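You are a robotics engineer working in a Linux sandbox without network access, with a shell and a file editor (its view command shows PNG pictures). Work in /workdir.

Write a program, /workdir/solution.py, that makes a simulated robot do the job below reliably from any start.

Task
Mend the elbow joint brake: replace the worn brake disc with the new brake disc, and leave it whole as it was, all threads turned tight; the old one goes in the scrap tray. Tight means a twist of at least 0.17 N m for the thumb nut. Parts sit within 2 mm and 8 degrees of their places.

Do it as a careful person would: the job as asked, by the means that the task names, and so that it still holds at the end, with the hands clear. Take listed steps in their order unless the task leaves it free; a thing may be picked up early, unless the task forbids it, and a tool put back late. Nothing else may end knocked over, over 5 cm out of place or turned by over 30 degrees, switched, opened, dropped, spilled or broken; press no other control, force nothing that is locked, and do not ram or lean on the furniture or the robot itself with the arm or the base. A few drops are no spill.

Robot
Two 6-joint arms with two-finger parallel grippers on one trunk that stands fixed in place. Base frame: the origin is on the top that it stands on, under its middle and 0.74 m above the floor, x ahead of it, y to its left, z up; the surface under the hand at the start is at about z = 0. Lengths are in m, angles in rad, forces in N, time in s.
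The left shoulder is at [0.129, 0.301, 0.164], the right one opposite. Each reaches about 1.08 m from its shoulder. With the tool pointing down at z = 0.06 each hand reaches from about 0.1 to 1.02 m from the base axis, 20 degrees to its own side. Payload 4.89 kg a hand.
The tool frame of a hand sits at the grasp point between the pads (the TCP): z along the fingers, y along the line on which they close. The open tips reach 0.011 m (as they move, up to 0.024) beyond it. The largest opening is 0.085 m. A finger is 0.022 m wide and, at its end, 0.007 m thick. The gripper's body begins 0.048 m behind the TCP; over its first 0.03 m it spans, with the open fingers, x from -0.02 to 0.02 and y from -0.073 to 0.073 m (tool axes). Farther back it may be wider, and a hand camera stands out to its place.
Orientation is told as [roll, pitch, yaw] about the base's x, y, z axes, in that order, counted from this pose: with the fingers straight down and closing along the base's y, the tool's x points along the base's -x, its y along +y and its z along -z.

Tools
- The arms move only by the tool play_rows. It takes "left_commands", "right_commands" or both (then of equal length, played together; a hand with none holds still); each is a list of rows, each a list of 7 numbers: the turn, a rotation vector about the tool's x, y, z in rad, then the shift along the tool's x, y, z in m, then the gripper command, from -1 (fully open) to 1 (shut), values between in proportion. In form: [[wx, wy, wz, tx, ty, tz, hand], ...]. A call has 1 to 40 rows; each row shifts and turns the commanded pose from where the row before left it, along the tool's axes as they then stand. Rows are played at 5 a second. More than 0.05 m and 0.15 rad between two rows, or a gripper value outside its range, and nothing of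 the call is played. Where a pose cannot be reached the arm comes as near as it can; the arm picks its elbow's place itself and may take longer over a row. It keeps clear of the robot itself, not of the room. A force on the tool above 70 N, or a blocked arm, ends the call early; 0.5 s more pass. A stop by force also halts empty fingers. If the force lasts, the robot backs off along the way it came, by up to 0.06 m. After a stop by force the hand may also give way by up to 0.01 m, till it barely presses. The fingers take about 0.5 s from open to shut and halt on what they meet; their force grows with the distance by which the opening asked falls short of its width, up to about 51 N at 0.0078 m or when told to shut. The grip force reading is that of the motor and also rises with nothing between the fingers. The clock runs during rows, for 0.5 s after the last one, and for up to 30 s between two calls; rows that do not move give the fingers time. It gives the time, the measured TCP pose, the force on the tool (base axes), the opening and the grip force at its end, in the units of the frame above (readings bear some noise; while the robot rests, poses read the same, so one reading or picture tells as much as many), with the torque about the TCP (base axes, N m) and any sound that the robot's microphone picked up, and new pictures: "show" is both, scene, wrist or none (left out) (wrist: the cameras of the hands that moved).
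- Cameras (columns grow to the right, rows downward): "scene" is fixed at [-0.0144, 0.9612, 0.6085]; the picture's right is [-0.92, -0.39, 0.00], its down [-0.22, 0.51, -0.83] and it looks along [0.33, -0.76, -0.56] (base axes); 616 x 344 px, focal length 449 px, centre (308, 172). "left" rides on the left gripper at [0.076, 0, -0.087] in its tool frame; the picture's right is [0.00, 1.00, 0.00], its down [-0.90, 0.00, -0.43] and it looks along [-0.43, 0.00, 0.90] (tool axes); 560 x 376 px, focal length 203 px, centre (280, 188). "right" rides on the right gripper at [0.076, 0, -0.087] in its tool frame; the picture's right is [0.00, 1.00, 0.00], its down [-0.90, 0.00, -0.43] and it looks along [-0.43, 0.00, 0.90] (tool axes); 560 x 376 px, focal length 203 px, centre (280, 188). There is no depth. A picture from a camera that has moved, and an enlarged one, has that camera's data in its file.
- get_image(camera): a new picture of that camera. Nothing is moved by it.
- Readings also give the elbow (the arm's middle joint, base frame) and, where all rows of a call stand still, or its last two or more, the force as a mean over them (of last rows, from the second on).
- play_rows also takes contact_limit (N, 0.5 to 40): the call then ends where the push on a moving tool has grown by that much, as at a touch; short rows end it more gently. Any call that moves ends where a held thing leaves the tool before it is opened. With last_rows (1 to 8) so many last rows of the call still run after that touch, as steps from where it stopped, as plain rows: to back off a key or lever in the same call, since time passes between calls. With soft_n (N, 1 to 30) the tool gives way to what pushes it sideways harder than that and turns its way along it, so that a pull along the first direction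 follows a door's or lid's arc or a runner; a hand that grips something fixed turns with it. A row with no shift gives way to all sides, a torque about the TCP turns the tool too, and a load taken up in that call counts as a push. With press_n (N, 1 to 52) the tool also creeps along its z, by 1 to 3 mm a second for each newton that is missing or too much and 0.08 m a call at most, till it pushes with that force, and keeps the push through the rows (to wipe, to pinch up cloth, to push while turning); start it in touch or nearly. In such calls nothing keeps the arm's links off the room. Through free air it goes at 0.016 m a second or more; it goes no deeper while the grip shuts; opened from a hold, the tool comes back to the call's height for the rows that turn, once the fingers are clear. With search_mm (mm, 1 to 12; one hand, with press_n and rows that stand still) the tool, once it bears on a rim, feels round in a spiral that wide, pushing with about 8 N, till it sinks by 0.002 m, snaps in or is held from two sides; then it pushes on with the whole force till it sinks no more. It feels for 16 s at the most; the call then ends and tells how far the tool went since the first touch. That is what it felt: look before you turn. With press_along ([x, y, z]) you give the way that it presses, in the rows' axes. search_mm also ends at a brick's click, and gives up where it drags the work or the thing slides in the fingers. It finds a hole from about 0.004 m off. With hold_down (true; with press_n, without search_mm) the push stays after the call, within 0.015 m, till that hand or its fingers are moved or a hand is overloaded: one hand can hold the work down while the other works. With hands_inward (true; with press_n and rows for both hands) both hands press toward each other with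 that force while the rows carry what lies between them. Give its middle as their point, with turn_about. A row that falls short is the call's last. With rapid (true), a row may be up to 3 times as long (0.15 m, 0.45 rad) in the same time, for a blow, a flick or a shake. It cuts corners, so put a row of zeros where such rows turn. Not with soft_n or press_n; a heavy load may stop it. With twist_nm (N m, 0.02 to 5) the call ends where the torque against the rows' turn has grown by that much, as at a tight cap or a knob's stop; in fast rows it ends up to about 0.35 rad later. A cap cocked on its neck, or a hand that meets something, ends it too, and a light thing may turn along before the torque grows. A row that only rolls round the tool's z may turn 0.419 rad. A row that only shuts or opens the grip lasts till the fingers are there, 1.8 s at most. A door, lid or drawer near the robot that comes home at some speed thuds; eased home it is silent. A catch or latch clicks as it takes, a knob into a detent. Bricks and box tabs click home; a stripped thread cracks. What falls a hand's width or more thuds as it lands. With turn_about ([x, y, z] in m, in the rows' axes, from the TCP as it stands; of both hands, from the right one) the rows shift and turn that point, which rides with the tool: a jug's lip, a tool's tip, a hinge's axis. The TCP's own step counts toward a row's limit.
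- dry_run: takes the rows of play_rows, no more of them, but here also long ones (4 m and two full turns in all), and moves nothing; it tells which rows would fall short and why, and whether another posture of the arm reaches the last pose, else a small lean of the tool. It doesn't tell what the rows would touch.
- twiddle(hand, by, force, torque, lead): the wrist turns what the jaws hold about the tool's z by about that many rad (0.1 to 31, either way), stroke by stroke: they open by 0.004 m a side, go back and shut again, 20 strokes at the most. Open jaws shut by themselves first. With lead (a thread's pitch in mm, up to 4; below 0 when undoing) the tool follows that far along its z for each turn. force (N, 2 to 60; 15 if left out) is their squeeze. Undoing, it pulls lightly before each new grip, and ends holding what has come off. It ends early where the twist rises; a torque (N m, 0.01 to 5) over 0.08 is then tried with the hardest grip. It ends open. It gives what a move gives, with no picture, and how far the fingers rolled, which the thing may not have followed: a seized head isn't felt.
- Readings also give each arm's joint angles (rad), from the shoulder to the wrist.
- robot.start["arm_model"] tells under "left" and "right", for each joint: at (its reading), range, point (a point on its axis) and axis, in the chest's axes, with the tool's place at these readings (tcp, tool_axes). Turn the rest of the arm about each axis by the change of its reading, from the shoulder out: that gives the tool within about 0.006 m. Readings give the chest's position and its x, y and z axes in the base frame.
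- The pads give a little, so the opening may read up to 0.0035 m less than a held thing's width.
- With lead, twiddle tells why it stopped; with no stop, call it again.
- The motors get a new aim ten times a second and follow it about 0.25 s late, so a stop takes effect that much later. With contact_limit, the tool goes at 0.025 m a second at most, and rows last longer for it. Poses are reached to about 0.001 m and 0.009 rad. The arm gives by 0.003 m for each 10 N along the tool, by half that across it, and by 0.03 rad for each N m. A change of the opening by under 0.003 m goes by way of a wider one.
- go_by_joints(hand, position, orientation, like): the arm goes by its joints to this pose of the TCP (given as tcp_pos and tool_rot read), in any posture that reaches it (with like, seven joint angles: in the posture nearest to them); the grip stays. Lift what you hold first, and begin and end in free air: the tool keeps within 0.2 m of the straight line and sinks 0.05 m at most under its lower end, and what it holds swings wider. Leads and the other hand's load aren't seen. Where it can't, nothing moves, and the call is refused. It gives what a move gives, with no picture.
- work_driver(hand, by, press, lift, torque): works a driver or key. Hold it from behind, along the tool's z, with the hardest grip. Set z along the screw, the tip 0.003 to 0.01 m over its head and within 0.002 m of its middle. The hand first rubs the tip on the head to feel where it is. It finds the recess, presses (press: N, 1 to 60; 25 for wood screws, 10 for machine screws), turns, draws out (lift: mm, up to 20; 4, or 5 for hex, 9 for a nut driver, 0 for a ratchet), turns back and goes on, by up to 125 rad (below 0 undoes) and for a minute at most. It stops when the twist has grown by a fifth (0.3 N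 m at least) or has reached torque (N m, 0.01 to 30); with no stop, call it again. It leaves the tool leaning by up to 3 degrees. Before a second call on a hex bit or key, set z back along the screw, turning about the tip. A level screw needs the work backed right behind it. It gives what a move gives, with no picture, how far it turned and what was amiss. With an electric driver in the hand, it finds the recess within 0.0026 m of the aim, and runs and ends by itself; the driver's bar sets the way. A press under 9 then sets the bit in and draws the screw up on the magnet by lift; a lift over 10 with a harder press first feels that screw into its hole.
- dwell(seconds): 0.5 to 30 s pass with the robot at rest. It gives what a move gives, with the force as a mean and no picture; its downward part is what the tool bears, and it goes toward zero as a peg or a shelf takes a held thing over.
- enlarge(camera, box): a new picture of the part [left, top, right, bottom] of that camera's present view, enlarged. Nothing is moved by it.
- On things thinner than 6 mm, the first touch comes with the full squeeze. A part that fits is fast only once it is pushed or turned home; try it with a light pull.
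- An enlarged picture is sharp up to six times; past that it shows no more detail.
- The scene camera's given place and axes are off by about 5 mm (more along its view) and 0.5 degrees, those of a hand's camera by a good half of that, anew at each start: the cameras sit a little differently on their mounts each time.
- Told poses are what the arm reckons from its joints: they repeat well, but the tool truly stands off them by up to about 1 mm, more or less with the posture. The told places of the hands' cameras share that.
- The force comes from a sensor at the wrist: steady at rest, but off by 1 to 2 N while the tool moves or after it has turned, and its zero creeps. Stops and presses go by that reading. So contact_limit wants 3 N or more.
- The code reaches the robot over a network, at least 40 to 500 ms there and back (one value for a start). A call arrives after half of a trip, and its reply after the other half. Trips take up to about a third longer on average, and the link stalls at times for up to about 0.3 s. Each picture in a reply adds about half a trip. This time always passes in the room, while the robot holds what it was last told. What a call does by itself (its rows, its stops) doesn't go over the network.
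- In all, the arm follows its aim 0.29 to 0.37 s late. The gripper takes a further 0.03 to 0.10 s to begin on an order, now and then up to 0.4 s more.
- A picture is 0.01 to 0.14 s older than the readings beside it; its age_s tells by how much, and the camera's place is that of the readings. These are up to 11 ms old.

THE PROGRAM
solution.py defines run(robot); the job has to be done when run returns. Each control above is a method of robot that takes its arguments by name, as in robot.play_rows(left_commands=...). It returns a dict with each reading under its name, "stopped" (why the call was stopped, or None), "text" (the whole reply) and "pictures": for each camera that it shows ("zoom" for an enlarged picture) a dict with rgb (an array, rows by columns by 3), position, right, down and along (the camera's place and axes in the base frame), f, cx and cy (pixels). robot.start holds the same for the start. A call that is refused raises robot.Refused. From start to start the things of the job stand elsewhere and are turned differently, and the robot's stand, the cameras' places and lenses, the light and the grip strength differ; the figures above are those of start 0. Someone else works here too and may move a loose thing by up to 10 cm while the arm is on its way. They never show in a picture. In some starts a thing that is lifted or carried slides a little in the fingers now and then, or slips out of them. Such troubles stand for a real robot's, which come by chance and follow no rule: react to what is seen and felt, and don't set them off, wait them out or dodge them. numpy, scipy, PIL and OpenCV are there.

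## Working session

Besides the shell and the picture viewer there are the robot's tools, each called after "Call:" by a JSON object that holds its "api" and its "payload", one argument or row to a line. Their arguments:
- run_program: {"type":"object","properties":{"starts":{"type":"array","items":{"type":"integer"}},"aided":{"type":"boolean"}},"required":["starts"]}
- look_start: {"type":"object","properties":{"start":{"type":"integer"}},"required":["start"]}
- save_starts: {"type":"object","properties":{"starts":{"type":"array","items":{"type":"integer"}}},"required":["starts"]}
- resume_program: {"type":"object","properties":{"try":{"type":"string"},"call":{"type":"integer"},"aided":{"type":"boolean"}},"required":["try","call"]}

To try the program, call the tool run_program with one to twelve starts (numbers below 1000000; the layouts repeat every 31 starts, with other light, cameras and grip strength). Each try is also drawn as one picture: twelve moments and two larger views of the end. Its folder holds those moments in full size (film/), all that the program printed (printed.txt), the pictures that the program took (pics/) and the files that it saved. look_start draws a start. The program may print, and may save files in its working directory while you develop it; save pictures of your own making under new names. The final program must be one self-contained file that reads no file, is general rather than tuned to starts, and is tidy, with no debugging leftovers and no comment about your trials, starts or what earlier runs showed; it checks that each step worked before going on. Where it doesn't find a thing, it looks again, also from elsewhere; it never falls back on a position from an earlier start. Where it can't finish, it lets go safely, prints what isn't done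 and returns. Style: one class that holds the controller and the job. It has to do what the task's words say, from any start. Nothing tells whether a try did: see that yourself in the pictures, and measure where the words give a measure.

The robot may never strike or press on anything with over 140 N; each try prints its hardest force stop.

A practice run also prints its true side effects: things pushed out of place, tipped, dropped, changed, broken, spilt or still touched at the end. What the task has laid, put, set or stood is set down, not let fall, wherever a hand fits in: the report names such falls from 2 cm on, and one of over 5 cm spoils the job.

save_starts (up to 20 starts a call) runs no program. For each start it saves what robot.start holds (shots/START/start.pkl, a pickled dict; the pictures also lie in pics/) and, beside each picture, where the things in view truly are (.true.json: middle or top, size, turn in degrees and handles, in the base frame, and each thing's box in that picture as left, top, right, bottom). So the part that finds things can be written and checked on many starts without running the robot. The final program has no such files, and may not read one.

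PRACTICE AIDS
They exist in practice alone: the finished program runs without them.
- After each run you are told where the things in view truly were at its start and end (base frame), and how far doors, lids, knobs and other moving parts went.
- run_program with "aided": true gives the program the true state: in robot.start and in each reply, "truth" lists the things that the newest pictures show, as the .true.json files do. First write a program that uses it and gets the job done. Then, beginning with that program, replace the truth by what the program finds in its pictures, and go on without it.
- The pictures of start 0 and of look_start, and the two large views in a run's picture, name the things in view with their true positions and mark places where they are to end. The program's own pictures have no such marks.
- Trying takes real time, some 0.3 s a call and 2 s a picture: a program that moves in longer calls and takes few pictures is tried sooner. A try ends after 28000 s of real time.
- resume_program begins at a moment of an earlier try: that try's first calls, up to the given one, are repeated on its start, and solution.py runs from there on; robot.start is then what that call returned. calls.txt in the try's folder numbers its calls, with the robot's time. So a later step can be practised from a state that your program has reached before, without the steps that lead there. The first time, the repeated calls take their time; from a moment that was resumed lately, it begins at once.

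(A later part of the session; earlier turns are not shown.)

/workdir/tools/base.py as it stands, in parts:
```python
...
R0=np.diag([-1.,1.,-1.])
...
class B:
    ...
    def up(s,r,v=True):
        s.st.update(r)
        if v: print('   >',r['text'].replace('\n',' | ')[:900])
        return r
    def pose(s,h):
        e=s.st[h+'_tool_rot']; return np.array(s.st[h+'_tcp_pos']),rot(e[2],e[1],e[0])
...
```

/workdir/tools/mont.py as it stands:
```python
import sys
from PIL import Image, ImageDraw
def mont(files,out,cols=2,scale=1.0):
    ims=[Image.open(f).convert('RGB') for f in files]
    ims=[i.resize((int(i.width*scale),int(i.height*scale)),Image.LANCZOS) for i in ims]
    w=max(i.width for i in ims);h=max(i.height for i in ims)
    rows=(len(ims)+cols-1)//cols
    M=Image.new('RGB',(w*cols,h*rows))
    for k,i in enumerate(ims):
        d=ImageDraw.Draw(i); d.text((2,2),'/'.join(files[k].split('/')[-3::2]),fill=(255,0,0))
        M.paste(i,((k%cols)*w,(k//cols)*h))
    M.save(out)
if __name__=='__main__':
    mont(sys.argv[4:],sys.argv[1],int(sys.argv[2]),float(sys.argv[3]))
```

View /workdir/v/a.png

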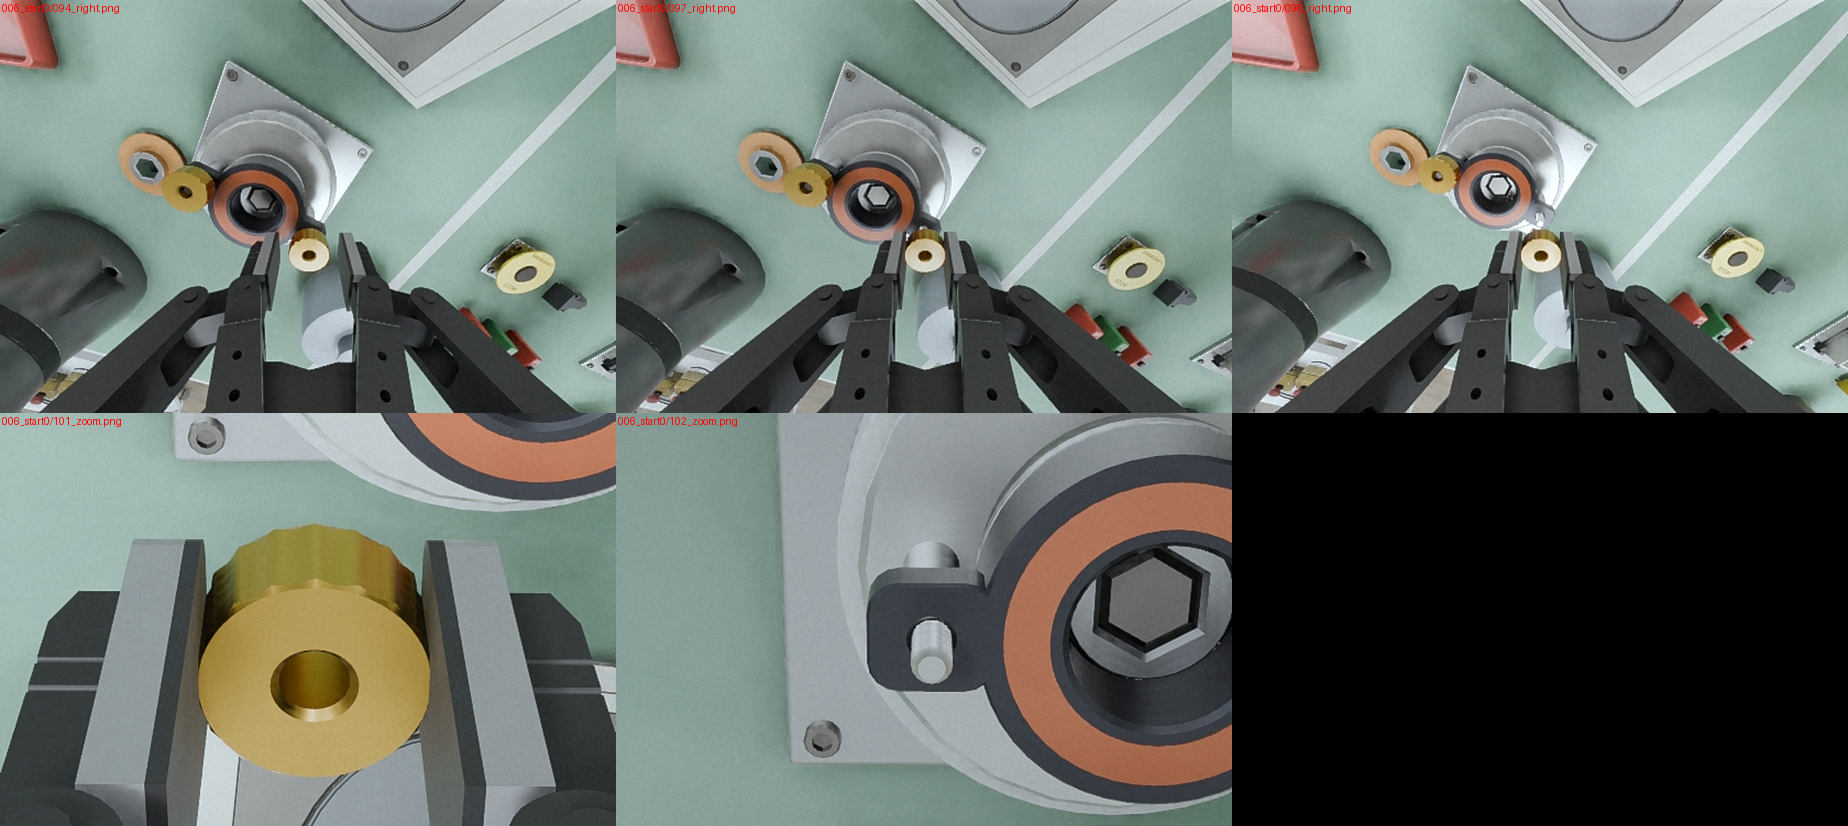

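```bash
cd /workdir; grep -o "stopped in row.*" runs/004_start0/printed.txt | head -1; cat tools/base.py > solution.py; cat >> solution.py <<'EOF'
def run(robot):
    b=B(robot); h='right'
    p0,R=b.pose(h); cmd=p0.copy(); out=[]
    def rel(d,n=1,extra=0,**k):
        nonlocal cmd
        d=np.array(d,float); cmd=cmd+d
        r=b.up(robot.play_rows(right_commands=[[0,0,0,*map(float,R0.T@d/n),-1]]*n+[[0,0,0,0,0,0,-1]]*extra,**k),False)
        z=robot.enlarge(camera=h,box=[233,150,327,213])
        out.append((cmd.copy(),r['right_tcp_pos'],r['right_tool_rot'],r['right_joint angles'],z['pictures']['zoom']))
    rel([0,0,0]);rel([0,0,0]);
    for k in range(6): rel([0.0003,0,0])
    for k in range(6): rel([-0.0003,0,0])
    for k in range(6): rel([0,0.0003,0])
    for k in range(6): rel([0,-0.0003,0])
    for d in ([0,0,.03],[.03,0,0],[-.03,0,0],[0,.03,0],[0,-.03,0],[0,0,.03]):
        r=robot.play_rows(right_commands=[[0,0,0,*map(float,R0.T@np.array(d)),-1]]); cmd=cmd+d
        rel(-np.array(d)); rel([0,0,0])
    pickle.dump(out,open('steps.pkl','wb'))
EOF
```

```text
stopped in row 1 (right hand): the force on the tool changed by as much as was asked; the command
```

Call:
{"api": "resume_program", "payload": {
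  "try": "004_start0",
  "call": 17,
  "aided": true
}}

```text
start 0: the program ran to its end; ended at 82 s after 82 calls; force stops 0; side effects: none; picture: runs/007_start0/film.png
truly, at the start (base frame, m): new brake disc middle [0.227, 0.371, 0.008], turned 138.0 degrees; joint cover middle [0.273, 0.275, 0.083], turned -90.0 degrees; scrap top [0.292, 0.519, 0.004], turned -69.0 degrees; leaflet middle [0.499, 0.394, 0.133], turned -97.0 degrees; legend plate middle [0.308, -0.01, 0.018], turned -90.0 degrees; red contact block middle [0.213, -0.02, 0.022], turned -90.0 degrees; cable gland middle [0.306, -0.102, 0.01], turned -75.0 degrees; green contact block middle [0.213, -0.065, 0.022], turned -90.0 degrees; red contact block middle [0.213, -0.11, 0.022], turned -90.0 degrees; scrap tray middle [0.292, 0.519, 0.011], turned -69.0 degrees; leaflet middle [0.572, -0.265, 0.133], turned -90.0 degrees
truly, at the end (base frame, m): new brake disc middle [0.227, 0.371, 0.008], turned 138.0 degrees; brake magnet middle [0.273, 0.275, 0.07], turned -90.0 degrees; thumb nut middle [0.273, 0.311, 0.09], turned -90.0 degrees; thumb nut middle [0.273, 0.239, 0.09], turned -90.0 degrees; joint cover middle [0.171, 0.13, 0.039], turned -90.0 degrees; worn brake disc middle [0.273, 0.275, 0.058], turned -90.0 degrees; scrap top [0.292, 0.519, 0.004], turned -69.0 degrees; leaflet middle [0.499, 0.394, 0.133], turned -97.0 degrees; scrap tray middle [0.292, 0.519, 0.011], turned -69.0 degrees; legend plate middle [0.308, -0.01, 0.018], turned -90.0 degrees; red contact block middle [0.213, -0.02, 0.022], turned -90.0 degrees
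```

```bash
cd /workdir; ls runs/007_start0; cat > /tmp/a.py <<'EOF'
import pickle,numpy as np,cv2,glob
o=pickle.load(open(glob.glob('runs/007_start0/**/steps.pkl',recursive=True)[0],'rb'))
def cen(p):
    im=p['rgb'].astype(float); m=((im[...,0]-im[...,2])>60)&((im[...,0]-im[...,1])>45)
    m=cv2.morphologyEx(m.astype(np.uint8),cv2.MORPH_OPEN,np.ones((5,5),np.uint8))
    cs,_=cv2.findContours(m,cv2.RETR_CCOMP,cv2.CHAIN_APPROX_NONE); c=sorted(cs,key=cv2.contourArea)[-2]
    return cv2.fitEllipse(c)[0]
def hit(p,uv,z,pos=None,ref=None):
    q=ref or p
    d=q['along']+q['right']*(uv[0]-p['cx'])/p['f']+q['down']*(uv[1]-p['cy'])/p['f']; pos=q['position'] if pos is None else pos
    return pos+d*(z-pos[2])/d[2]
p0=o[0][4]; c0=hit(p0,cen(p0),.082)
for cmd,pos,rot,j,p in o:
    uv=cen(p)
    a=hit(p,uv,.082)-c0; b=hit(p,uv,.082,p0['position']+cmd-o[0][0],p0)-c0
    print(np.round((cmd-o[0][0])*1e3,1),'read',np.round((np.array(pos)-o[0][1])*1e3,1),'by reading',np.round(a[:2]*1e3,2),'by cmd',np.round(b[:2]*1e3,2),j)
EOF
python3 /tmp/a.py
```

```text
calls.txt
film
film.png
pics
printed.txt
solution.py
steps.pkl
[0. 0. 0.] read [0. 0. 0.] by reading [0. 0.] by cmd [0. 0.] [1.087, 0.611, 0.0, 1.299, 1.913, 1.566, 1.087]
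[0. 0. 0.] read [0. 0. 0.] by reading [ 0.03 -0.  ] by cmd [ 0.03 -0.  ] [1.087, 0.611, 0.0, 1.299, 1.913, 1.566, 1.087]
[0.3 0.  0. ] read [0. 0. 0.] by reading [ 0.05 -0.01] by cmd [ 0.34 -0.01] [1.087, 0.611, 0.0, 1.299, 1.913, 1.566, 1.087]
[0.6 0.  0. ] read [0. 0. 0.] by reading [-0.01  0.02] by cmd [0.59 0.  ] [1.087, 0.611, 0.0, 1.299, 1.913, 1.566, 1.087]
[0.9 0.  0. ] read [ 1.4 -0.4 -0.2] by reading [-0.17 -0.05] by cmd [-0.25  0.49] [1.086, 0.611, 0.0, 1.3, 1.913, 1.566, 1.086]
[1.2 0.  0. ] read [ 1.3 -0.4 -0.2] by reading [-0.07 -0.06] by cmd [0.16 0.48] [1.086, 0.611, 0.0, 1.299, 1.913, 1.566, 1.086]
[1.5 0.  0. ] read [ 1.3 -0.4 -0.2] by reading [-0.08 -0.06] by cmd [0.45 0.48] [1.086, 0.611, 0.0, 1.299, 1.913, 1.566, 1.086]
[1.8 0.  0. ] read [ 2.2  0.  -0.1] by reading [0.06 0.08] by cmd [-0.22  0.06] [1.084, 0.613, 0.0, 1.297, 1.913, 1.566, 1.086]
[1.5 0.  0. ] read [ 2.1  0.  -0.1] by reading [0.16 0.09] by cmd [-0.47  0.06] [1.084, 0.613, 0.0, 1.297, 1.913, 1.566, 1.086]
[1.2 0.  0. ] read [ 1.2 -0.3 -0.2] by reading [-0.14  0.18] by cmd [0.2  0.51] [1.086, 0.611, 0.0, 1.3, 1.913, 1.566, 1.086]
[0.9 0.  0. ] read [ 1.2 -0.3 -0.1] by reading [-0.1   0.18] by cmd [-0.13  0.53] [1.086, 0.611, 0.0, 1.3, 1.913, 1.566, 1.086]
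[0.6 0.  0. ] read [ 1.2 -0.3 -0.1] by reading [-0.04  0.19] by cmd [-0.43  0.51] [1.086, 0.611, 0.0, 1.299, 1.913, 1.566, 1.086]
[0.3 0.  0. ] read [ 1.2 -0.3 -0.1] by reading [-0.07  0.16] by cmd [-0.76  0.49] [1.086, 0.611, 0.0, 1.299, 1.913, 1.566, 1.086]
[0. 0. 0.] read [-0.2  0.3 -0.3] by reading [0.11 0.07] by cmd [ 0.35 -0.09] [1.087, 0.611, 0.0, 1.299, 1.913, 1.567, 1.087]
[0.  0.3 0. ] read [-0.2  0.3 -0.3] by reading [0.08 0.02] by cmd [0.36 0.26] [1.087, 0.611, 0.0, 1.299, 1.913, 1.566, 1.087]
[0.  0.6 0. ] read [-0.2  0.3 -0.4] by reading [-0.    0.01] by cmd [0.27 0.55] [1.087, 0.611, 0.0, 1.299, 1.913, 1.566, 1.087]
[0.  0.9 0. ] read [-0.2  0.3 -0.3] by reading [0.06 0.03] by cmd [0.33 0.87] [1.087, 0.611, 0.0, 1.299, 1.913, 1.566, 1.087]
[0.  1.2 0. ] read [ 0.5  1.7 -0.2] by reading [ -0.85 -56.44] by cmd [ -0.72 -56.73] [1.087, 0.614, 0.0, 1.293, 1.911, 1.566, 1.087]
[0.  1.5 0. ] read [ 0.4  1.6 -0.2] by reading [ -0.9  -56.41] by cmd [ -0.79 -56.41] [1.087, 0.614, 0.0, 1.293, 1.911, 1.566, 1.087]
[0.  1.8 0. ] read [ 0.4  1.6 -0.3] by reading [ -0.93 -56.41] by cmd [ -0.8  -56.11] [1.087, 0.614, 0.0, 1.293, 1.911, 1.566, 1.087]
[0.  1.5 0. ] read [ 0.4  1.6 -0.2] by reading [ -0.93 -56.42] by cmd [ -0.8  -56.42] [1.087, 0.614, 0.0, 1.293, 1.911, 1.566, 1.087]
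[0.  1.2 0. ] read [ 0.4  1.6 -0.3] by reading [ -0.88 -56.42] by cmd [ -0.77 -56.72] [1.087, 0.614, 0.0, 1.293, 1.911, 1.566, 1.087]
[0.  0.9 0. ] read [ 0.4  1.6 -0.3] by reading [ -0.95 -56.42] by cmd [ -0.84 -57.03] [1.087, 0.614, 0.0, 1.293, 1.911, 1.566, 1.087]
[0.  0.6 0. ] read [-0.2  0.3 -0.1] by reading [ 0.05 -0.01] by cmd [0.3  0.58] [1.087, 0.611, 0.0, 1.299, 1.913, 1.566, 1.087]
[0.  0.3 0. ] read [-0.2  0.3 -0.2] by reading [ 0.01 -0.07] by cmd [0.34 0.24] [1.087, 0.611, 0.0, 1.299, 1.913, 1.566, 1.087]
[0. 0. 0.] read [-0.2  0.3 -0.2] by reading [ 0.04 -0.06] by cmd [ 0.38 -0.05] [1.087, 0.611, 0.0, 1.299, 1.913, 1.566, 1.087]
[0. 0. 0.] read [ 0.5 -0.2 -0.3] by reading [0.12 0.13] by cmd [-0.38  0.19] [1.086, 0.611, 0.0, 1.299, 1.913, 1.566, 1.087]
[0. 0. 0.] read [ 0.6 -0.1 -0.3] by reading [0.11 0.13] by cmd [-0.34  0.15] [1.086, 0.611, 0.0, 1.299, 1.913, 1.566, 1.087]
[0. 0. 0.] read [ 0.2 -0.7 -0.6] by reading [-0.09 -0.01] by cmd [0.19 0.9 ] [1.086, 0.609, 0.0, 1.304, 1.916, 1.567, 1.087]
[0. 0. 0.] read [ 0.3 -0.6 -0.7] by reading [-0.04  0.02] by cmd [0.15 0.88] [1.086, 0.609, 0.0, 1.302, 1.915, 1.566, 1.087]
[0. 0. 0.] read [ 0.3 -0.6 -0.6] by reading [-0.06 -0.02] by cmd [0.14 0.93] [1.086, 0.609, 0.0, 1.3, 1.913, 1.566, 1.086]
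[0. 0. 0.] read [ 0.1 -0.6 -0.6] by reading [-0.05  0.02] by cmd [0.29 0.85] [1.086, 0.609, 0.0, 1.302, 1.915, 1.566, 1.087]
[ 0. -0.  0.] read [ 0.4 -0.2 -0.2] by reading [0.25 0.04] by cmd [-0.39 -0.13] [1.086, 0.609, 0.0, 1.3, 1.916, 1.566, 1.087]
[ 0. -0.  0.] read [ 0.2  0.1 -0.3] by reading [0.18 0.06] by cmd [-0.13 -0.2 ] [1.087, 0.611, 0.0, 1.299, 1.913, 1.566, 1.087]
[ 0. -0.  0.] read [ 0.1  0.2 -0.2] by reading [0.17 0.07] by cmd [-0.02  0.35] [1.087, 0.613, 0.0, 1.297, 1.909, 1.567, 1.087]
[ 0. -0.  0.] read [ 0.1  0.  -0.4] by reading [0.29 0.04] by cmd [-0.09  0.3 ] [1.086, 0.611, 0.0, 1.3, 1.915, 1.566, 1.087]
[ 0. -0.  0.] read [ 0.3 -0.5 -0.6] by reading [0.35 0.07] by cmd [0.17 0.6 ] [1.086, 0.611, 0.0, 1.3, 1.913, 1.566, 1.087]
[ 0. -0.  0.] read [ 0.3 -0.5 -0.3] by reading [0.27 0.03] by cmd [-0.01  0.49] [1.086, 0.609, 0.0, 1.3, 1.915, 1.566, 1.087]
```

```bash
cd /workdir; cat > tools/base.py <<'EOF'
import numpy as np, cv2, pickle
from scipy.spatial.transform import Rotation as Rot
R0=np.diag([-1.,1.,-1.])
def rot(yaw,pitch=0,roll=0): return Rot.from_euler('xyz',[roll,pitch,yaw]).as_matrix()@R0
class B:
    def __init__(s,robot,h='right'):
        s.r=robot; s.st=dict(robot.start); s.h=h
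        s.g=1 if s.st[h+'_grip_force']>5 else float(np.clip(1-2*s.st[h+'_grip_width']/0.085,-1,1))
        s.sync()
    def sync(s):
        h=s.h; e=s.st[h+'_tool_rot']; j=s.st[h+'_joint angles']
        y=j[0]-j[6] if h=='right' else j[6]-j[0]
        s.yaw=e[2]+2*np.pi*np.round((y-e[2])/2/np.pi)
        s.p=np.array(s.st[h+'_tcp_pos']); s.R=rot(e[2],e[1],e[0])
    @property
    def pos(s): return np.array(s.st[s.h+'_tcp_pos'])
    def up(s,r,v=True):
        s.st.update(r); h=s.h
        if v:
            ex=[l for l in r['text'].split('\n') if not l.startswith(('left_','right_','chest','time_s','right joints allow','left joints allow'))]
            print(f"    t={r.get('time_s')} p={r.get(h+'_tcp_pos')} r={r.get(h+'_tool_rot')} F={r.get(h+'_force')} T={r.get(h+'_torque')} w={r.get(h+'_grip_width')} g={r.get(h+'_grip_force')}",ex)
        return r
    def play(s,rows,v=True,**k):
        for i in range(0,len(rows),40):
            r=s.up(s.r.play_rows(**{s.h+'_commands':rows[i:i+40]},**k),v)
            if r['stopped'] or 'press_n' in k or 'soft_n' in k: s.sync()
            if r['stopped']: break
        return r
    def rows(s,p1,yaw=None,step=0.04,ang=0.14):
        p1=np.array(p1,float); yaw=s.yaw if yaw is None else yaw
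        n=int(max(1,np.ceil(np.linalg.norm(p1-s.p)/step),np.ceil(abs(yaw-s.yaw)/ang))); out=[]
        p0,y0=s.p,s.yaw
        for i in range(1,n+1):
            p=p0+(p1-p0)*i/n; R=rot(y0+(yaw-y0)*i/n)
            out.append([*map(float,Rot.from_matrix(s.R.T@R).as_rotvec()),*map(float,s.R.T@(p-s.p)),s.g]); s.p,s.R=p,R
        s.yaw=yaw
        return out
    def go(s,p1,yaw=None,step=0.04,ang=0.14,**k):
        print('go',np.round(p1,4),yaw,k)
        return s.play(s.rows(p1,yaw,step,ang),**k)
    def roll(s,yaw,dz=0,ang=0.41,**k):
        n=int(np.ceil(abs(yaw-s.yaw)/ang)); print('roll',yaw,dz,k)
        rows=[[0,0,float(-(yaw-s.yaw)/n),0,0,float(-dz/n),s.g]]*n
        s.R=s.R@Rot.from_rotvec([0,0,-(yaw-s.yaw)]).as_matrix(); s.yaw=yaw; s.p=s.p+[0,0,dz]
        return s.play(rows,**k)
    def grip(s,w,n=1,**k):
        s.g=float(np.clip(1-2*w/0.085,-1,1)); print('grip',w)
        return s.play([[0,0,0,0,0,0,s.g]]*n,**k)
    def truth(s,n):
        return [t for t in s.st['truth'] if t['name']==n]
    def pt(s,*n):
        for t in s.st.get('truth',[]):
            if t['name'] in n: print('    T',t)
    def zoomat(s,P,size):
        p,R=s.p,s.R; c=p+R@np.array([.076,0,-.087]); d=R.T@(np.array(P)-c)
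        z=d@[-.43,0,.903]; u=280+203*d[1]/z; v=188+203*(d@[-.903,0,-.43])/z
        hw=max(203*size/z/2,47); hh=hw*376/560
        u=np.clip(u,hw,560-hw); v=np.clip(v,hh,376-hh)
        return s.up(s.r.enlarge(camera=s.h,box=[int(u-hw),int(v-hh),int(u+hw),int(v+hh)]),False)
EOF
cat tools/base.py > solution.py; cat >> solution.py <<'EOF'
def run(robot):
    b=B(robot); C=np.array([.273,.275,0])
    for k,(sy,spot) in enumerate(((-.036,[.33,.13]),(.036,[.37,.13]))):
        N=C+[0,sy,0]
        b.grip(0.034)
        b.go(N+[0,0,.14],-1.8)
        b.go(N+[0,0,.109])
        for i in range(7):
            b.grip(0.0 if i==0 else 0.018)
            b.roll(4.0,0.00092)
            if i>=4:
                b.go(b.p+[0,0,0.002],show='wrist'); b.pt('thumb nut')
                b.go(b.p-[0,0,0.002])
            if i==6: break
            b.grip(0.031)
            b.roll(-1.8)
        b.go(N+[0,0,.14]); b.roll(0)
        b.go([*spot,.14]); b.go([*spot,.035]); b.go([*spot,.02],contact_limit=4); b.grip(.04); b.go([*spot,.14],show='wrist'); b.pt('thumb nut')
    b.go(C+[0.04,0,.14]); b.zoomat(C+[0,0,.08],.14)
    b.grip(.075)
    b.go(C+[0,0,.13],np.pi/2); b.go(C+[0,0,.085],contact_limit=5,show='wrist'); b.grip(0)
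    b.go(C+[0,0,.13],step=.005,show='wrist');  b.zoomat(b.p+[0,0,-.003],.12); b.pt('brake magnet')
    b.go([.28,.12,.13]); b.go([.28,.12,.04]); b.go([.28,.12,.02],contact_limit=4); b.grip(.075); b.go([.28,.12,.14],show='wrist'); b.pt('brake magnet')
    b.go(C+[0,0.076,.14]);  b.zoomat(C+[0,0,.06],.14)
    b.go(C+[0,0.0,.12]);  b.zoomat(C+[0,0,.06],.14)
    b.grip(.045); b.go(C+[0,0,.0835],contact_limit=5,show='wrist'); b.grip(0)
    b.go(C+[0,0,.13],step=.005,show='wrist');  b.zoomat(b.p+[0,0,-.017],.08); b.pt('worn brake disc')
    b.go(C+[0,0.076,.13]);  b.zoomat(C+[0,0,.06],.14)
    b.go(C+[0,-0.05,.13]);  b.zoomat(C+[0,0,.06],.14)
EOF
```

```text
(no output)
```

Call:
{"api": "resume_program", "payload": {
  "try": "004_start0",
  "call": 17,
  "aided": true
}}

```text
start 0: the program ran to its end; ended at 244 s after 110 calls; force stops 0; side effects: br worn is still touched; picture: runs/008_start0/film.png
truly, at the start (base frame, m): new brake disc middle [0.227, 0.371, 0.008], turned 138.0 degrees; joint cover middle [0.273, 0.275, 0.083], turned -90.0 degrees; scrap top [0.292, 0.519, 0.004], turned -69.0 degrees; leaflet middle [0.499, 0.394, 0.133], turned -97.0 degrees; legend plate middle [0.308, -0.01, 0.018], turned -90.0 degrees; red contact block middle [0.213, -0.02, 0.022], turned -90.0 degrees; cable gland middle [0.306, -0.102, 0.01], turned -75.0 degrees; green contact block middle [0.213, -0.065, 0.022], turned -90.0 degrees; red contact block middle [0.213, -0.11, 0.022], turned -90.0 degrees; scrap tray middle [0.292, 0.519, 0.011], turned -69.0 degrees; leaflet middle [0.572, -0.265, 0.133], turned -90.0 degrees
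truly, at the end (base frame, m): new brake disc middle [0.227, 0.371, 0.008], turned 138.0 degrees; brake magnet middle [0.28, 0.12, 0.02], turned -90.0 degrees; thumb nut middle [0.352, 0.194, 0.012], turned 157.0 degrees; thumb nut middle [0.279, 0.08, 0.008], turned -152.0 degrees; joint cover middle [0.171, 0.13, 0.039], turned -90.0 degrees; worn brake disc middle [0.273, 0.225, 0.104], turned -92.0 degrees; scrap top [0.292, 0.519, 0.004], turned -69.0 degrees; leaflet middle [0.499, 0.394, 0.133], turned -97.0 degrees; scrap tray middle [0.292, 0.519, 0.011], turned -69.0 degrees
'foot_top_z': [0.103, 0.127]}
go [0.28 0.12 0.13] None {}
    t=223.9 p=[0.2798, 0.1198, 0.1301] r=[0.002, -0.002, 1.571] F=[0.0, 0.3, -4.0] T=[-0.05, 0.0, 0.0] w=0.0576 g=50.2 []
go [0.28 0.12 0.04] None {}
    t=225.3 p=[0.2794, 0.12, 0.0416] r=[0.002, 0.0, 1.571] F=[0.1, 0.1, -0.2] T=[0.03, 0.04, 0.0] w=0.0576 g=50.9 []
go [0.28 0.12 0.02] None {'contact_limit': 4}
    t=226.5 p=[0.2796, 0.1195, 0.04] r=[0.002, -0.002, 1.571] F=[0.0, 0.5, -4.0] T=[-0.08, 0.0, -0.01] w=0.0576 g=50.3 ["stopped in row 1 (right hand): the force on the tool changed by as much as was asked; the commanded pose now lies on the row's line, as far along as the tool got"]
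grip 0.075
    t=227.7 p=[0.2798, 0.1198, 0.0403] r=[0.002, -0.002, 1.571] F=[-0.2, 0.8, 0.0] T=[-0.13, -0.01, -0.01] w=0.0751 g=0.0 []
go [0.28 0.12 0.14] None {'show': 'wrist'}
    t=229.1 p=[0.2801, 0.1206, 0.1404] r=[-0.002, 0.005, 1.571] F=[0.2, 0.7, -0.3] T=[-0.1, 0.04, -0.01] w=0.0751 g=0.1 []
    T {'name': 'brake magnet', 'centre': [0.28, 0.12, 0.02], 'size': [0.092, 0.058, 0.024], 'yaw': -90.0, 'tilt': 16, 'foot_top_z': [-0.005, 0.044]}
go [0.273 0.351 0.14 ] None {}
    t=231.1 p=[0.272, 0.3519, 0.1385] r=[0.0, 0.012, 1.571] F=[0.2, 0.6, -1.0] T=[-0.07, 0.02, 0.0] w=0.0751 g=0.0 []
go [0.273 0.275 0.12 ] None {}
    t=232.5 p=[0.2729, 0.2754, 0.1197] r=[0.0, 0.004, 1.571] F=[0.6, 0.7, -0.3] T=[-0.11, 0.09, -0.02] w=0.0751 g=0.1 []
grip 0.045
    t=233.9 p=[0.2728, 0.2756, 0.1196] r=[-0.002, 0.007, 1.571] F=[0.3, 0.5, 0.1] T=[-0.08, 0.05, -0.01] w=0.0451 g=0.1 []
go [0.273  0.275  0.0835] None {'contact_limit': 5, 'show': 'wrist'}
    t=236.1 p=[0.2729, 0.2756, 0.0831] r=[-0.002, 0.007, 1.571] F=[-0.1, -0.1, 0.0] T=[0.02, -0.01, 0.0] w=0.0451 g=0.1 []
grip 0
    t=238.0 p=[0.2729, 0.2755, 0.0833] r=[-0.002, 0.007, 1.571] F=[-0.1, 0.5, -0.1] T=[-0.03, -0.02, 0.01] w=0.0281 g=50.2 []
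go [0.273 0.275 0.13 ] None {'show': 'wrist'}
    t=240.7 p=[0.2727, 0.2753, 0.1297] r=[-0.002, 0.007, 1.571] F=[-0.1, 0.1, -1.2] T=[-0.01, -0.01, 0.0] w=0.0281 g=50.3 []
    T {'name': 'worn brake disc', 'centre': [0.273, 0.275, 0.104], 'size': [0.056, 0.056, 0.016], 'yaw': -90.0, 'tilt': 0, 'foot_top_z': [0.096, 0.112]}
go [0.273 0.351 0.13 ] None {}
    t=242.2 p=[0.2728, 0.3515, 0.1295] r=[-0.002, 0.007, 1.571] F=[-0.7, -0.1, -1.3] T=[0.04, -0.11, 0.0] w=0.0281 g=50.4 []
go [0.273 0.225 0.13 ] None {}
    t=244.0 p=[0.2733, 0.225, 0.1299] r=[-0.002, 0.0, 1.571] F=[0.1, 0.3, -0.8] T=[-0.05, 0.02, -0.01] w=0.0281 g=50.6 []
```

```bash
cd /workdir; cut -c1-330 runs/008_start0/printed.txt | awk 'NR<75 || NR>175'
```

```text
grip 0.034
    t=32.3 p=[0.2729, 0.275, 0.1403] r=[0.006, 0.002, -0.002] F=[-0.3, 0.4, 0.0] T=[-0.05, -0.05, -0.01] w=0.034 g=0.1 []
go [0.273 0.239 0.14 ] -1.8 {}
    t=35.7 p=[0.2735, 0.2401, 0.1397] r=[-0.002, 0.0, -1.798] F=[0.2, 1.0, -4.7] T=[-0.19, 0.23, -0.05] w=0.034 g=0.0 []
go [0.273 0.239 0.109] None {}
    t=36.6 p=[0.2732, 0.239, 0.109] r=[-0.002, -0.002, -1.796] F=[0.2, 0.6, -4.5] T=[-0.12, 0.22, -0.05] w=0.034 g=0.0 []
grip 0.0
    t=37.8 p=[0.2731, 0.2391, 0.1092] r=[-0.002, 0.0, -1.796] F=[-0.1, 1.0, -4.1] T=[-0.1, 0.27, -0.07] w=0.0228 g=50.6 []
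roll 4.0 0.00092 {}
    t=41.6 p=[0.2729, 0.2392, 0.1103] r=[0.0, 0.0, -2.277] F=[-0.6, -0.5, 5.8] T=[0.1, -0.24, 0.01] w=0.0228 g=50.7 []
grip 0.031
    t=42.8 p=[0.2729, 0.2392, 0.1103] r=[0.0, 0.002, -2.277] F=[-0.1, -0.8, 5.5] T=[0.17, -0.24, 0.03] w=0.0307 g=0.0 []
roll -1.8 0 {}
    t=46.5 p=[0.273, 0.2392, 0.1107] r=[0.0, -0.004, -1.798] F=[0.4, 0.9, -5.1] T=[-0.18, 0.25, -0.06] w=0.0307 g=0.1 []
grip 0.018
    t=47.7 p=[0.2729, 0.2391, 0.1109] r=[0.0, -0.002, -1.794] F=[-0.1, 0.9, -5.1] T=[-0.17, 0.19, -0.04] w=0.0228 g=24.7 []
roll 4.0 0.00092 {}
    t=51.4 p=[0.2729, 0.2388, 0.1117] r=[0.001, 0.004, -2.283] F=[-0.3, -1.3, 6.5] T=[0.14, -0.27, 0.01] w=0.0228 g=24.8 []
grip 0.031
    t=52.6 p=[0.2729, 0.2388, 0.1116] r=[0.001, 0.004, -2.283] F=[-0.5, -0.9, 5.8] T=[0.17, -0.3, 0.03] w=0.0307 g=0.0 []
roll -1.8 0 {}
    t=56.4 p=[0.273, 0.2392, 0.1117] r=[-0.002, -0.004, -1.794] F=[-0.2, 0.4, -5.1] T=[-0.11, 0.17, -0.05] w=0.0307 g=0.0 []
grip 0.018
    t=57.5 p=[0.273, 0.2392, 0.112] r=[-0.002, -0.002, -1.792] F=[0.3, 0.7, -5.2] T=[-0.15, 0.22, -0.06] w=0.0228 g=24.5 []
roll 4.0 0.00092 {}
    t=61.3 p=[0.273, 0.2391, 0.1128] r=[0.002, 0.004, -2.279] F=[-0.7, -0.4, 3.2] T=[0.11, -0.31, 0.01] w=0.0228 g=24.8 []
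grip 0.031
    t=62.5 p=[0.2731, 0.2393, 0.1133] r=[0.002, 0.004, -2.279] F=[-0.9, -0.5, 5.7] T=[0.11, -0.37, 0.04] w=0.0307 g=0.1 []
roll -1.8 0 {}
    t=66.2 p=[0.2731, 0.2392, 0.1132] r=[0.0, 0.002, -1.796] F=[-0.1, 0.8, -4.7] T=[-0.17, 0.17, -0.05] w=0.0307 g=0.0 []
grip 0.018
    t=67.4 p=[0.2729, 0.2393, 0.1132] r=[0.0, 0.0, -1.796] F=[-0.5, 1.0, -4.4] T=[-0.15, 0.16, -0.05] w=0.0228 g=24.7 []
roll 4.0 0.00092 {}
    t=71.2 p=[0.2732, 0.2392, 0.1144] r=[0.004, -0.002, -2.28] F=[-0.3, -0.3, 4.2] T=[0.12, -0.27, 0.02] w=0.0228 g=24.3 []
grip 0.031
    t=72.4 p=[0.2734, 0.2393, 0.1151] r=[0.004, -0.002, -2.28] F=[0.1, -0.2, 5.3] T=[0.07, -0.23, 0.03] w=0.0312 g=0.0 []
roll -1.8 0 {}
    t=76.1 p=[0.2735, 0.2392, 0.1146] r=[0.0, -0.005, -1.794] F=[-0.2, 0.6, -5.3] T=[-0.13, 0.16, -0.04] w=0.0312 g=0.0 []
grip 0.018
    t=77.3 p=[0.2732, 0.2393, 0.1147] r=[0.0, -0.005, -1.794] F=[0.2, 0.4, -5.1] T=[-0.1, 0.23, -0.07] w=0.0228 g=24.5 []
roll 4.0 0.00092 {}
    t=81.1 p=[0.2732, 0.2391, 0.1156] r=[0.004, 0.003, -2.281] F=[-0.9, -0.1, 4.1] T=[0.09, -0.35, 0.0] w=0.0228 g=25.2 []
go [0.273  0.239  0.1156] None {'show': 'wrist'}
    t=82.1 p=[0.273, 0.2393, 0.116] r=[0.004, 0.003, -2.281] F=[-0.1, 0.7, -1.7] T=[0.1, -0.33, 0.03] w=0.0228 g=24.4 []
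    T {'name': 'thumb nut', 'centre': [0.273, 0.311, 0.09], 'size': [0.023, 0.023, 0.015], 'yaw': -90.0, 'tilt': 0, 'foot_top_z': [0.082, 0.097]}
    T {'name': 'thumb nut', 'centre': [0.273, 0.239, 0.095], 'size': [0.023, 0.023, 0.015], 'yaw': 130.0, 'tilt': 0, 'foot_top_z': [0.087, 0.102]}
go [0.273  0.239  0.1136] None {}
    t=83.1 p=[0.273, 0.2393, 0.116] r=[0.004, 0.003, -2.283] F=[-0.8, -0.8, 3.3] T=[0.07, -0.31, 0.02] w=0.0228 g=24.6 []
grip 0.031
    t=84.3 p=[0.2729, 0.2392, 0.1168] r=[0.004, 0.003, -2.283] F=[-0.4, -0.6, 5.3] T=[0.14, -0.28, 0.03] w=0.0307 g=0.1 []
roll -1.8 0 {}
    t=88.0 p=[0.2731, 0.2393, 0.1164] r=[0.007, -0.002, -1.798] F=[0.0, 0.3, -5.4] T=[-0.07, 0.17, -0.05] w=0.0307 g=0.0 []
grip 0.018
    t=89.2 p=[0.2728, 0.2394, 0.1165] r=[0.005, -0.004, -1.798] F=[-0.7, 0.5, -4.8] T=[-0.11, 0.11, -0.03] w=0.0228 g=24.4 []
roll 4.0 0.00092 {}
    t=93.0 p=[0.2731, 0.2391, 0.1173] r=[0.004, 0.002, -2.281] F=[-0.5, -0.2, 2.8] T=[0.1, -0.3, 0.01] w=0.0228 g=24.2 []
go [0.273  0.239  0.1165] None {'show': 'wrist'}
    t=94.0 p=[0.2731, 0.2391, 0.1173] r=[0.002, 0.002, -2.283] F=[-0.1, 0.0, 0.2] T=[0.15, -0.27, 0.03] w=0.0228 g=25.4 []
    T {'name': 'thumb nut', 'centre': [0.273, 0.311, 0.09], 'size': [0.023, 0.023, 0.015], 'yaw': -90.0, 'tilt': 0, 'foot_top_z': [0.082, 0.097]}
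    T {'name': 'thumb nut', 'centre': [0.273, 0.239, 0.095], 'size': [0.023, 0.023, 0.015], 'yaw': 102.0, 'tilt': 0, 'foot_top_z': [0.088, 0.103]}
go [0.273  0.239  0.1145] None {}
    t=95.0 p=[0.2731, 0.2391, 0.1173] r=[0.003, 0.002, -2.283] F=[-0.6, -0.8, 2.6] T=[0.1, -0.3, 0.01] w=0.0228 g=24.9 []
grip 0.031
    t=96.2 p=[0.2732, 0.2395, 0.1178] r=[0.003, 0.002, -2.283] F=[-0.8, -1.1, 5.9] T=[0.2, -0.35, 0.03] w=0.0307 g=0.1 []
roll -1.8 0 {}
    t=99.9 p=[0.2733, 0.2395, 0.1173] r=[0.007, -0.002, -1.8] F=[0.1, 0.6, -4.9] T=[-0.13, 0.21, -0.05] w=0.0307 g=0.1 []
grip 0.018
    t=101.1 p=[0.273, 0.2396, 0.1178] r=[0.005, -0.002, -1.798] F=[0.2, 0.7, -4.9] T=[-0.16, 0.26, -0.05] w=0.0228 g=24.4 []
roll 4.0 0.00092 {}
    t=104.9 p=[0.2732, 0.2397, 0.1198] r=[0.005, -0.002, -2.276] F=[0.3, -0.4, 5.7] T=[0.1, -0.21, 0.03] w=0.0228 g=24.8 []
go [0.273  0.239  0.1174] None {'show': 'wrist'}
    t=105.8 p=[0.2732, 0.2396, 0.1216] r=[0.005, -0.002, -2.277] F=[0.0, -0.8, 5.0] T=[0.16, -0.25, 0.02] w=0.0228 g=24.8 []
    T {'name': 'thumb nut', 'centre': [0.273, 0.311, 0.09], 'size': [0.023, 0.023, 0.015], 'yaw': -90.0, 'tilt': 0, 'foot_top_z': [0.082, 0.097]}
    T {'name': 'thumb nut', 'centre': [0.273, 0.239, 0.099], 'size': [0.023, 0.023, 0.015], 'yaw': 74.0, 'tilt': 0, 'foot_top_z': [0.091, 0.107]}
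    t=204.6 p=[0.37, 0.1306, 0.0353] r=[0.002, -0.002, 0.005] F=[0.8, 0.0, 0.6] T=[0.0, 0.12, 0.0] w=0.018 g=0.1 []
go [0.37 0.13 0.02] None {'contact_limit': 4}
    t=206.2 p=[0.3698, 0.1302, 0.0239] r=[0.002, -0.002, 0.005] F=[-0.2, 0.4, 1.0] T=[-0.08, -0.06, -0.01] w=0.018 g=0.2 ["stopped in row 1 (right hand): the force on the tool changed by as much as was asked; the commanded pose now lies on the row's line, as far along as the tool got"]
grip 0.04
    t=207.3 p=[0.3698, 0.1302, 0.0238] r=[0.002, -0.002, 0.005] F=[-0.3, 0.6, -0.1] T=[-0.07, -0.06, -0.01] w=0.04 g=0.1 []
go [0.37 0.13 0.14] None {'show': 'wrist'}
    t=208.7 p=[0.3696, 0.1304, 0.1399] r=[0.002, -0.002, 0.005] F=[-0.5, 0.2, -0.8] T=[-0.03, -0.08, -0.02] w=0.04 g=0.1 []
    T {'name': 'thumb nut', 'centre': [0.352, 0.194, 0.012], 'size': [0.023, 0.023, 0.015], 'yaw': 157.0, 'tilt': 90, 'foot_top_z': [0.0, 0.023]}
    T {'name': 'thumb nut', 'centre': [0.279, 0.081, 0.008], 'size': [0.023, 0.023, 0.015], 'yaw': -152.0, 'tilt': 0, 'foot_top_z': [0.0, 0.015]}
go [0.313 0.275 0.14 ] None {}
    t=210.5 p=[0.3128, 0.2752, 0.1397] r=[-0.002, 0.0, 0.005] F=[-0.4, 0.0, -0.5] T=[0.01, -0.08, 0.0] w=0.04 g=0.0 []
grip 0.075
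    t=211.9 p=[0.3125, 0.2751, 0.1398] r=[0.0, 0.0, 0.003] F=[-0.3, -0.2, -0.5] T=[0.03, -0.06, -0.01] w=0.0751 g=0.0 []
go [0.273 0.275 0.13 ] 1.5707963267948966 {}
    t=215.1 p=[0.2733, 0.2755, 0.1307] r=[0.002, -0.002, 1.569] F=[-0.6, -0.8, 4.2] T=[0.14, -0.28, 0.02] w=0.0751 g=0.0 []
go [0.273 0.275 0.085] None {'contact_limit': 5, 'show': 'wrist'}
    t=217.6 p=[0.2728, 0.2754, 0.085] r=[0.002, -0.002, 1.567] F=[0.3, -0.2, 0.1] T=[0.03, 0.04, 0.02] w=0.0751 g=0.1 []
grip 0
    t=219.5 p=[0.2727, 0.2753, 0.0853] r=[0.002, -0.002, 1.571] F=[0.0, -0.4, 1.2] T=[-0.13, 0.02, -0.01] w=0.0576 g=50.6 []
go [0.273 0.275 0.13 ] None {'show': 'wrist'}
    t=222.1 p=[0.2732, 0.2748, 0.13] r=[0.002, -0.002, 1.571] F=[0.2, -0.5, -4.1] T=[0.08, 0.03, -0.01] w=0.0576 g=50.4 []
    T {'name': 'brake magnet', 'centre': [0.273, 0.274, 0.115], 'size': [0.092, 0.058, 0.024], 'yaw': -90.0, 'tilt': 0, 'foot_top_z': [0.103, 0.127]}
go [0.28 0.12 0.13] None {}
    t=223.9 p=[0.2798, 0.1198, 0.1301] r=[0.002, -0.002, 1.571] F=[0.0, 0.3, -4.0] T=[-0.05, 0.0, 0.0] w=0.0576 g=50.2 []
go [0.28 0.12 0.04] None {}
    t=225.3 p=[0.2794, 0.12, 0.0416] r=[0.002, 0.0, 1.571] F=[0.1, 0.1, -0.2] T=[0.03, 0.04, 0.0] w=0.0576 g=50.9 []
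go [0.28 0.12 0.02] None {'contact_limit': 4}
    t=226.5 p=[0.2796, 0.1195, 0.04] r=[0.002, -0.002, 1.571] F=[0.0, 0.5, -4.0] T=[-0.08, 0.0, -0.01] w=0.0576 g=50.3 ["stopped in row 1 (right hand): the force on the tool changed by as much as was asked; the commanded pose now lies on the row's line, as far along as the tool got"]
grip 0.075
    t=227.7 p=[0.2798, 0.1198, 0.0403] r=[0.002, -0.002, 1.571] F=[-0.2, 0.8, 0.0] T=[-0.13, -0.01, -0.01] w=0.0751 g=0.0 []
go [0.28 0.12 0.14] None {'show': 'wrist'}
    t=229.1 p=[0.2801, 0.1206, 0.1404] r=[-0.002, 0.005, 1.571] F=[0.2, 0.7, -0.3] T=[-0.1, 0.04, -0.01] w=0.0751 g=0.1 []
    T {'name': 'brake magnet', 'centre': [0.28, 0.12, 0.02], 'size': [0.092, 0.058, 0.024], 'yaw': -90.0, 'tilt': 16, 'foot_top_z': [-0.005, 0.044]}
go [0.273 0.351 0.14 ] None {}
    t=231.1 p=[0.272, 0.3519, 0.1385] r=[0.0, 0.012, 1.571] F=[0.2, 0.6, -1.0] T=[-0.07, 0.02, 0.0] w=0.0751 g=0.0 []
go [0.273 0.275 0.12 ] None {}
    t=232.5 p=[0.2729, 0.2754, 0.1197] r=[0.0, 0.004, 1.571] F=[0.6, 0.7, -0.3] T=[-0.11, 0.09, -0.02] w=0.0751 g=0.1 []
grip 0.045
    t=233.9 p=[0.2728, 0.2756, 0.1196] r=[-0.002, 0.007, 1.571] F=[0.3, 0.5, 0.1] T=[-0.08, 0.05, -0.01] w=0.0451 g=0.1 []
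go [0.273  0.275  0.0835] None {'contact_limit': 5, 'show': 'wrist'}
    t=236.1 p=[0.2729, 0.2756, 0.0831] r=[-0.002, 0.007, 1.571] F=[-0.1, -0.1, 0.0] T=[0.02, -0.01, 0.0] w=0.0451 g=0.1 []
grip 0
    t=238.0 p=[0.2729, 0.2755, 0.0833] r=[-0.002, 0.007, 1.571] F=[-0.1, 0.5, -0.1] T=[-0.03, -0.02, 0.01] w=0.0281 g=50.2 []
go [0.273 0.275 0.13 ] None {'show': 'wrist'}
    t=240.7 p=[0.2727, 0.2753, 0.1297] r=[-0.002, 0.007, 1.571] F=[-0.1, 0.1, -1.2] T=[-0.01, -0.01, 0.0] w=0.0281 g=50.3 []
    T {'name': 'worn brake disc', 'centre': [0.273, 0.275, 0.104], 'size': [0.056, 0.056, 0.016], 'yaw': -90.0, 'tilt': 0, 'foot_top_z': [0.096, 0.112]}
go [0.273 0.351 0.13 ] None {}
    t=242.2 p=[0.2728, 0.3515, 0.1295] r=[-0.002, 0.007, 1.571] F=[-0.7, -0.1, -1.3] T=[0.04, -0.11, 0.0] w=0.0281 g=50.4 []
go [0.273 0.225 0.13 ] None {}
    t=244.0 p=[0.2733, 0.225, 0.1299] r=[-0.002, 0.0, 1.571] F=[0.1, 0.3, -0.8] T=[-0.05, 0.02, -0.01] w=0.0281 g=50.6 []
```

```bash
cd /workdir; cut -c1-420 runs/008_start0/printed.txt | awk '(NR>=75 && NR<=96) || (NR>158 && NR<=176)'; P=runs/008_start0/pics;  python3 tools/mont.py v/a.png 3 1.1 $(ls $P/*.png | tail -12)
```

```text
go [0.273  0.239  0.1154] None {}
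    t=106.9 p=[0.2733, 0.2393, 0.1194] r=[0.005, -0.002, -2.277] F=[-0.1, -0.8, 5.5] T=[0.17, -0.27, 0.04] w=0.0228 g=25.2 []
go [0.273 0.239 0.14 ] None {}
    t=107.8 p=[0.2732, 0.239, 0.1438] r=[0.005, -0.002, -2.277] F=[0.2, -0.9, 4.9] T=[0.19, -0.21, 0.03] w=0.0228 g=25.3 []
roll 0 0 {}
    t=110.6 p=[0.2733, 0.2389, 0.1438] r=[-0.004, 0.002, 0.009] F=[-0.5, 0.0, 0.2] T=[0.01, -0.07, -0.02] w=0.0228 g=24.6 []
go [0.33 0.13 0.14] None {}
    t=112.2 p=[0.3305, 0.1303, 0.1443] r=[-0.002, 0.002, 0.0] F=[0.4, 0.2, 0.1] T=[-0.03, 0.05, -0.01] w=0.0228 g=24.4 []
go [0.33  0.13  0.035] None {}
    t=113.5 p=[0.3305, 0.1307, 0.0393] r=[-0.002, 0.002, 0.002] F=[-0.3, -0.1, -0.1] T=[0.02, -0.07, 0.0] w=0.0228 g=25.2 []
go [0.33 0.13 0.02] None {'contact_limit': 4}
    t=115.0 p=[0.3304, 0.1304, 0.0299] r=[-0.002, 0.002, 0.002] F=[0.3, 0.7, -0.2] T=[-0.08, 0.04, 0.0] w=0.0228 g=24.7 ["stopped in row 1 (right hand): the force on the tool changed by as much as was asked; the commanded pose now lies on the row's line, as far along as the tool got"]
grip 0.04
    t=116.2 p=[0.3304, 0.1304, 0.0298] r=[-0.002, 0.002, 0.002] F=[0.3, 0.5, -0.1] T=[-0.08, 0.04, 0.0] w=0.04 g=0.0 []
go [0.33 0.13 0.14] None {'show': 'wrist'}
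    t=117.6 p=[0.3296, 0.1297, 0.1407] r=[0.002, -0.007, 0.0] F=[0.2, 0.0, -0.5] T=[-0.01, 0.03, -0.02] w=0.04 g=0.0 []
    T {'name': 'thumb nut', 'centre': [0.273, 0.311, 0.09], 'size': [0.023, 0.023, 0.015], 'yaw': -90.0, 'tilt': 0, 'foot_top_z': [0.082, 0.097]}
    T {'name': 'thumb nut', 'centre': [0.331, 0.131, 0.008], 'size': [0.023, 0.023, 0.015], 'yaw': -155.0, 'tilt': 0, 'foot_top_z': [0.0, 0.015]}
grip 0.034
    t=118.8 p=[0.3296, 0.1297, 0.1405] r=[0.0, -0.005, 0.0] F=[0.1, -0.1, -0.5] T=[0.01, 0.01, -0.01] w=0.034 g=0.0 []
go [0.273 0.311 0.14 ] -1.8 {}
    t=122.2 p=[0.2727, 0.3112, 0.1392] r=[0.002, -0.002, -1.8] F=[0.4, -0.1, -4.6] T=[-0.03, 0.25, -0.06] w=0.034 g=0.1 []
grip 0.018
    t=191.6 p=[0.2731, 0.3116, 0.1178] r=[0.005, 0.002, -1.803] F=[0.5, 0.6, -5.0] T=[-0.12, 0.26, -0.05] w=0.0228 g=24.8 []
roll 4.0 0.00092 {}
    t=195.4 p=[0.2731, 0.3113, 0.1194] r=[0.0, 0.0, -2.283] F=[1.2, -0.4, 5.7] T=[0.15, -0.21, 0.02] w=0.0228 g=24.8 []
go [0.273  0.311  0.1174] None {'show': 'wrist'}
    t=196.4 p=[0.2729, 0.3111, 0.1215] r=[-0.002, -0.002, -2.284] F=[0.1, -0.6, 5.0] T=[0.14, -0.22, 0.02] w=0.0228 g=24.7 []
    T {'name': 'thumb nut', 'centre': [0.273, 0.311, 0.099], 'size': [0.023, 0.023, 0.015], 'yaw': 75.0, 'tilt': 0, 'foot_top_z': [0.092, 0.107]}
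    T {'name': 'thumb nut', 'centre': [0.331, 0.131, 0.008], 'size': [0.023, 0.023, 0.015], 'yaw': -155.0, 'tilt': 0, 'foot_top_z': [0.0, 0.015]}
go [0.273  0.311  0.1154] None {}
    t=197.4 p=[0.2729, 0.3111, 0.1189] r=[0.0, -0.002, -2.284] F=[-0.1, -1.1, 5.7] T=[0.2, -0.27, 0.04] w=0.0228 g=24.9 []
go [0.273 0.311 0.14 ] None {}
    t=198.4 p=[0.2724, 0.3109, 0.1441] r=[-0.002, -0.002, -2.284] F=[0.6, -0.7, 5.0] T=[0.15, -0.14, 0.02] w=0.0228 g=25.0 []
roll 0 0 {}
    t=201.1 p=[0.2726, 0.3109, 0.1439] r=[-0.002, -0.002, 0.005] F=[0.6, -0.1, -0.4] T=[0.02, 0.09, 0.0] w=0.0228 g=24.7 []
go [0.37 0.13 0.14] None {}
    t=203.3 p=[0.3646, 0.1395, 0.1444] r=[0.002, -0.002, 0.004] F=[0.4, -0.2, -1.0] T=[0.05, 0.04, -0.01] w=0.018 g=0.1 ['stopped in row 6 (right hand): the held thing left the tool; the commanded pose is now the measured one']
go [0.37  0.13  0.035] None {}
    t=204.6 p=[0.37, 0.1306, 0.0353] r=[0.002, -0.002, 0.005] F=[0.8, 0.0, 0.6] T=[0.0, 0.12, 0.0] w=0.018 g=0.1 []
```

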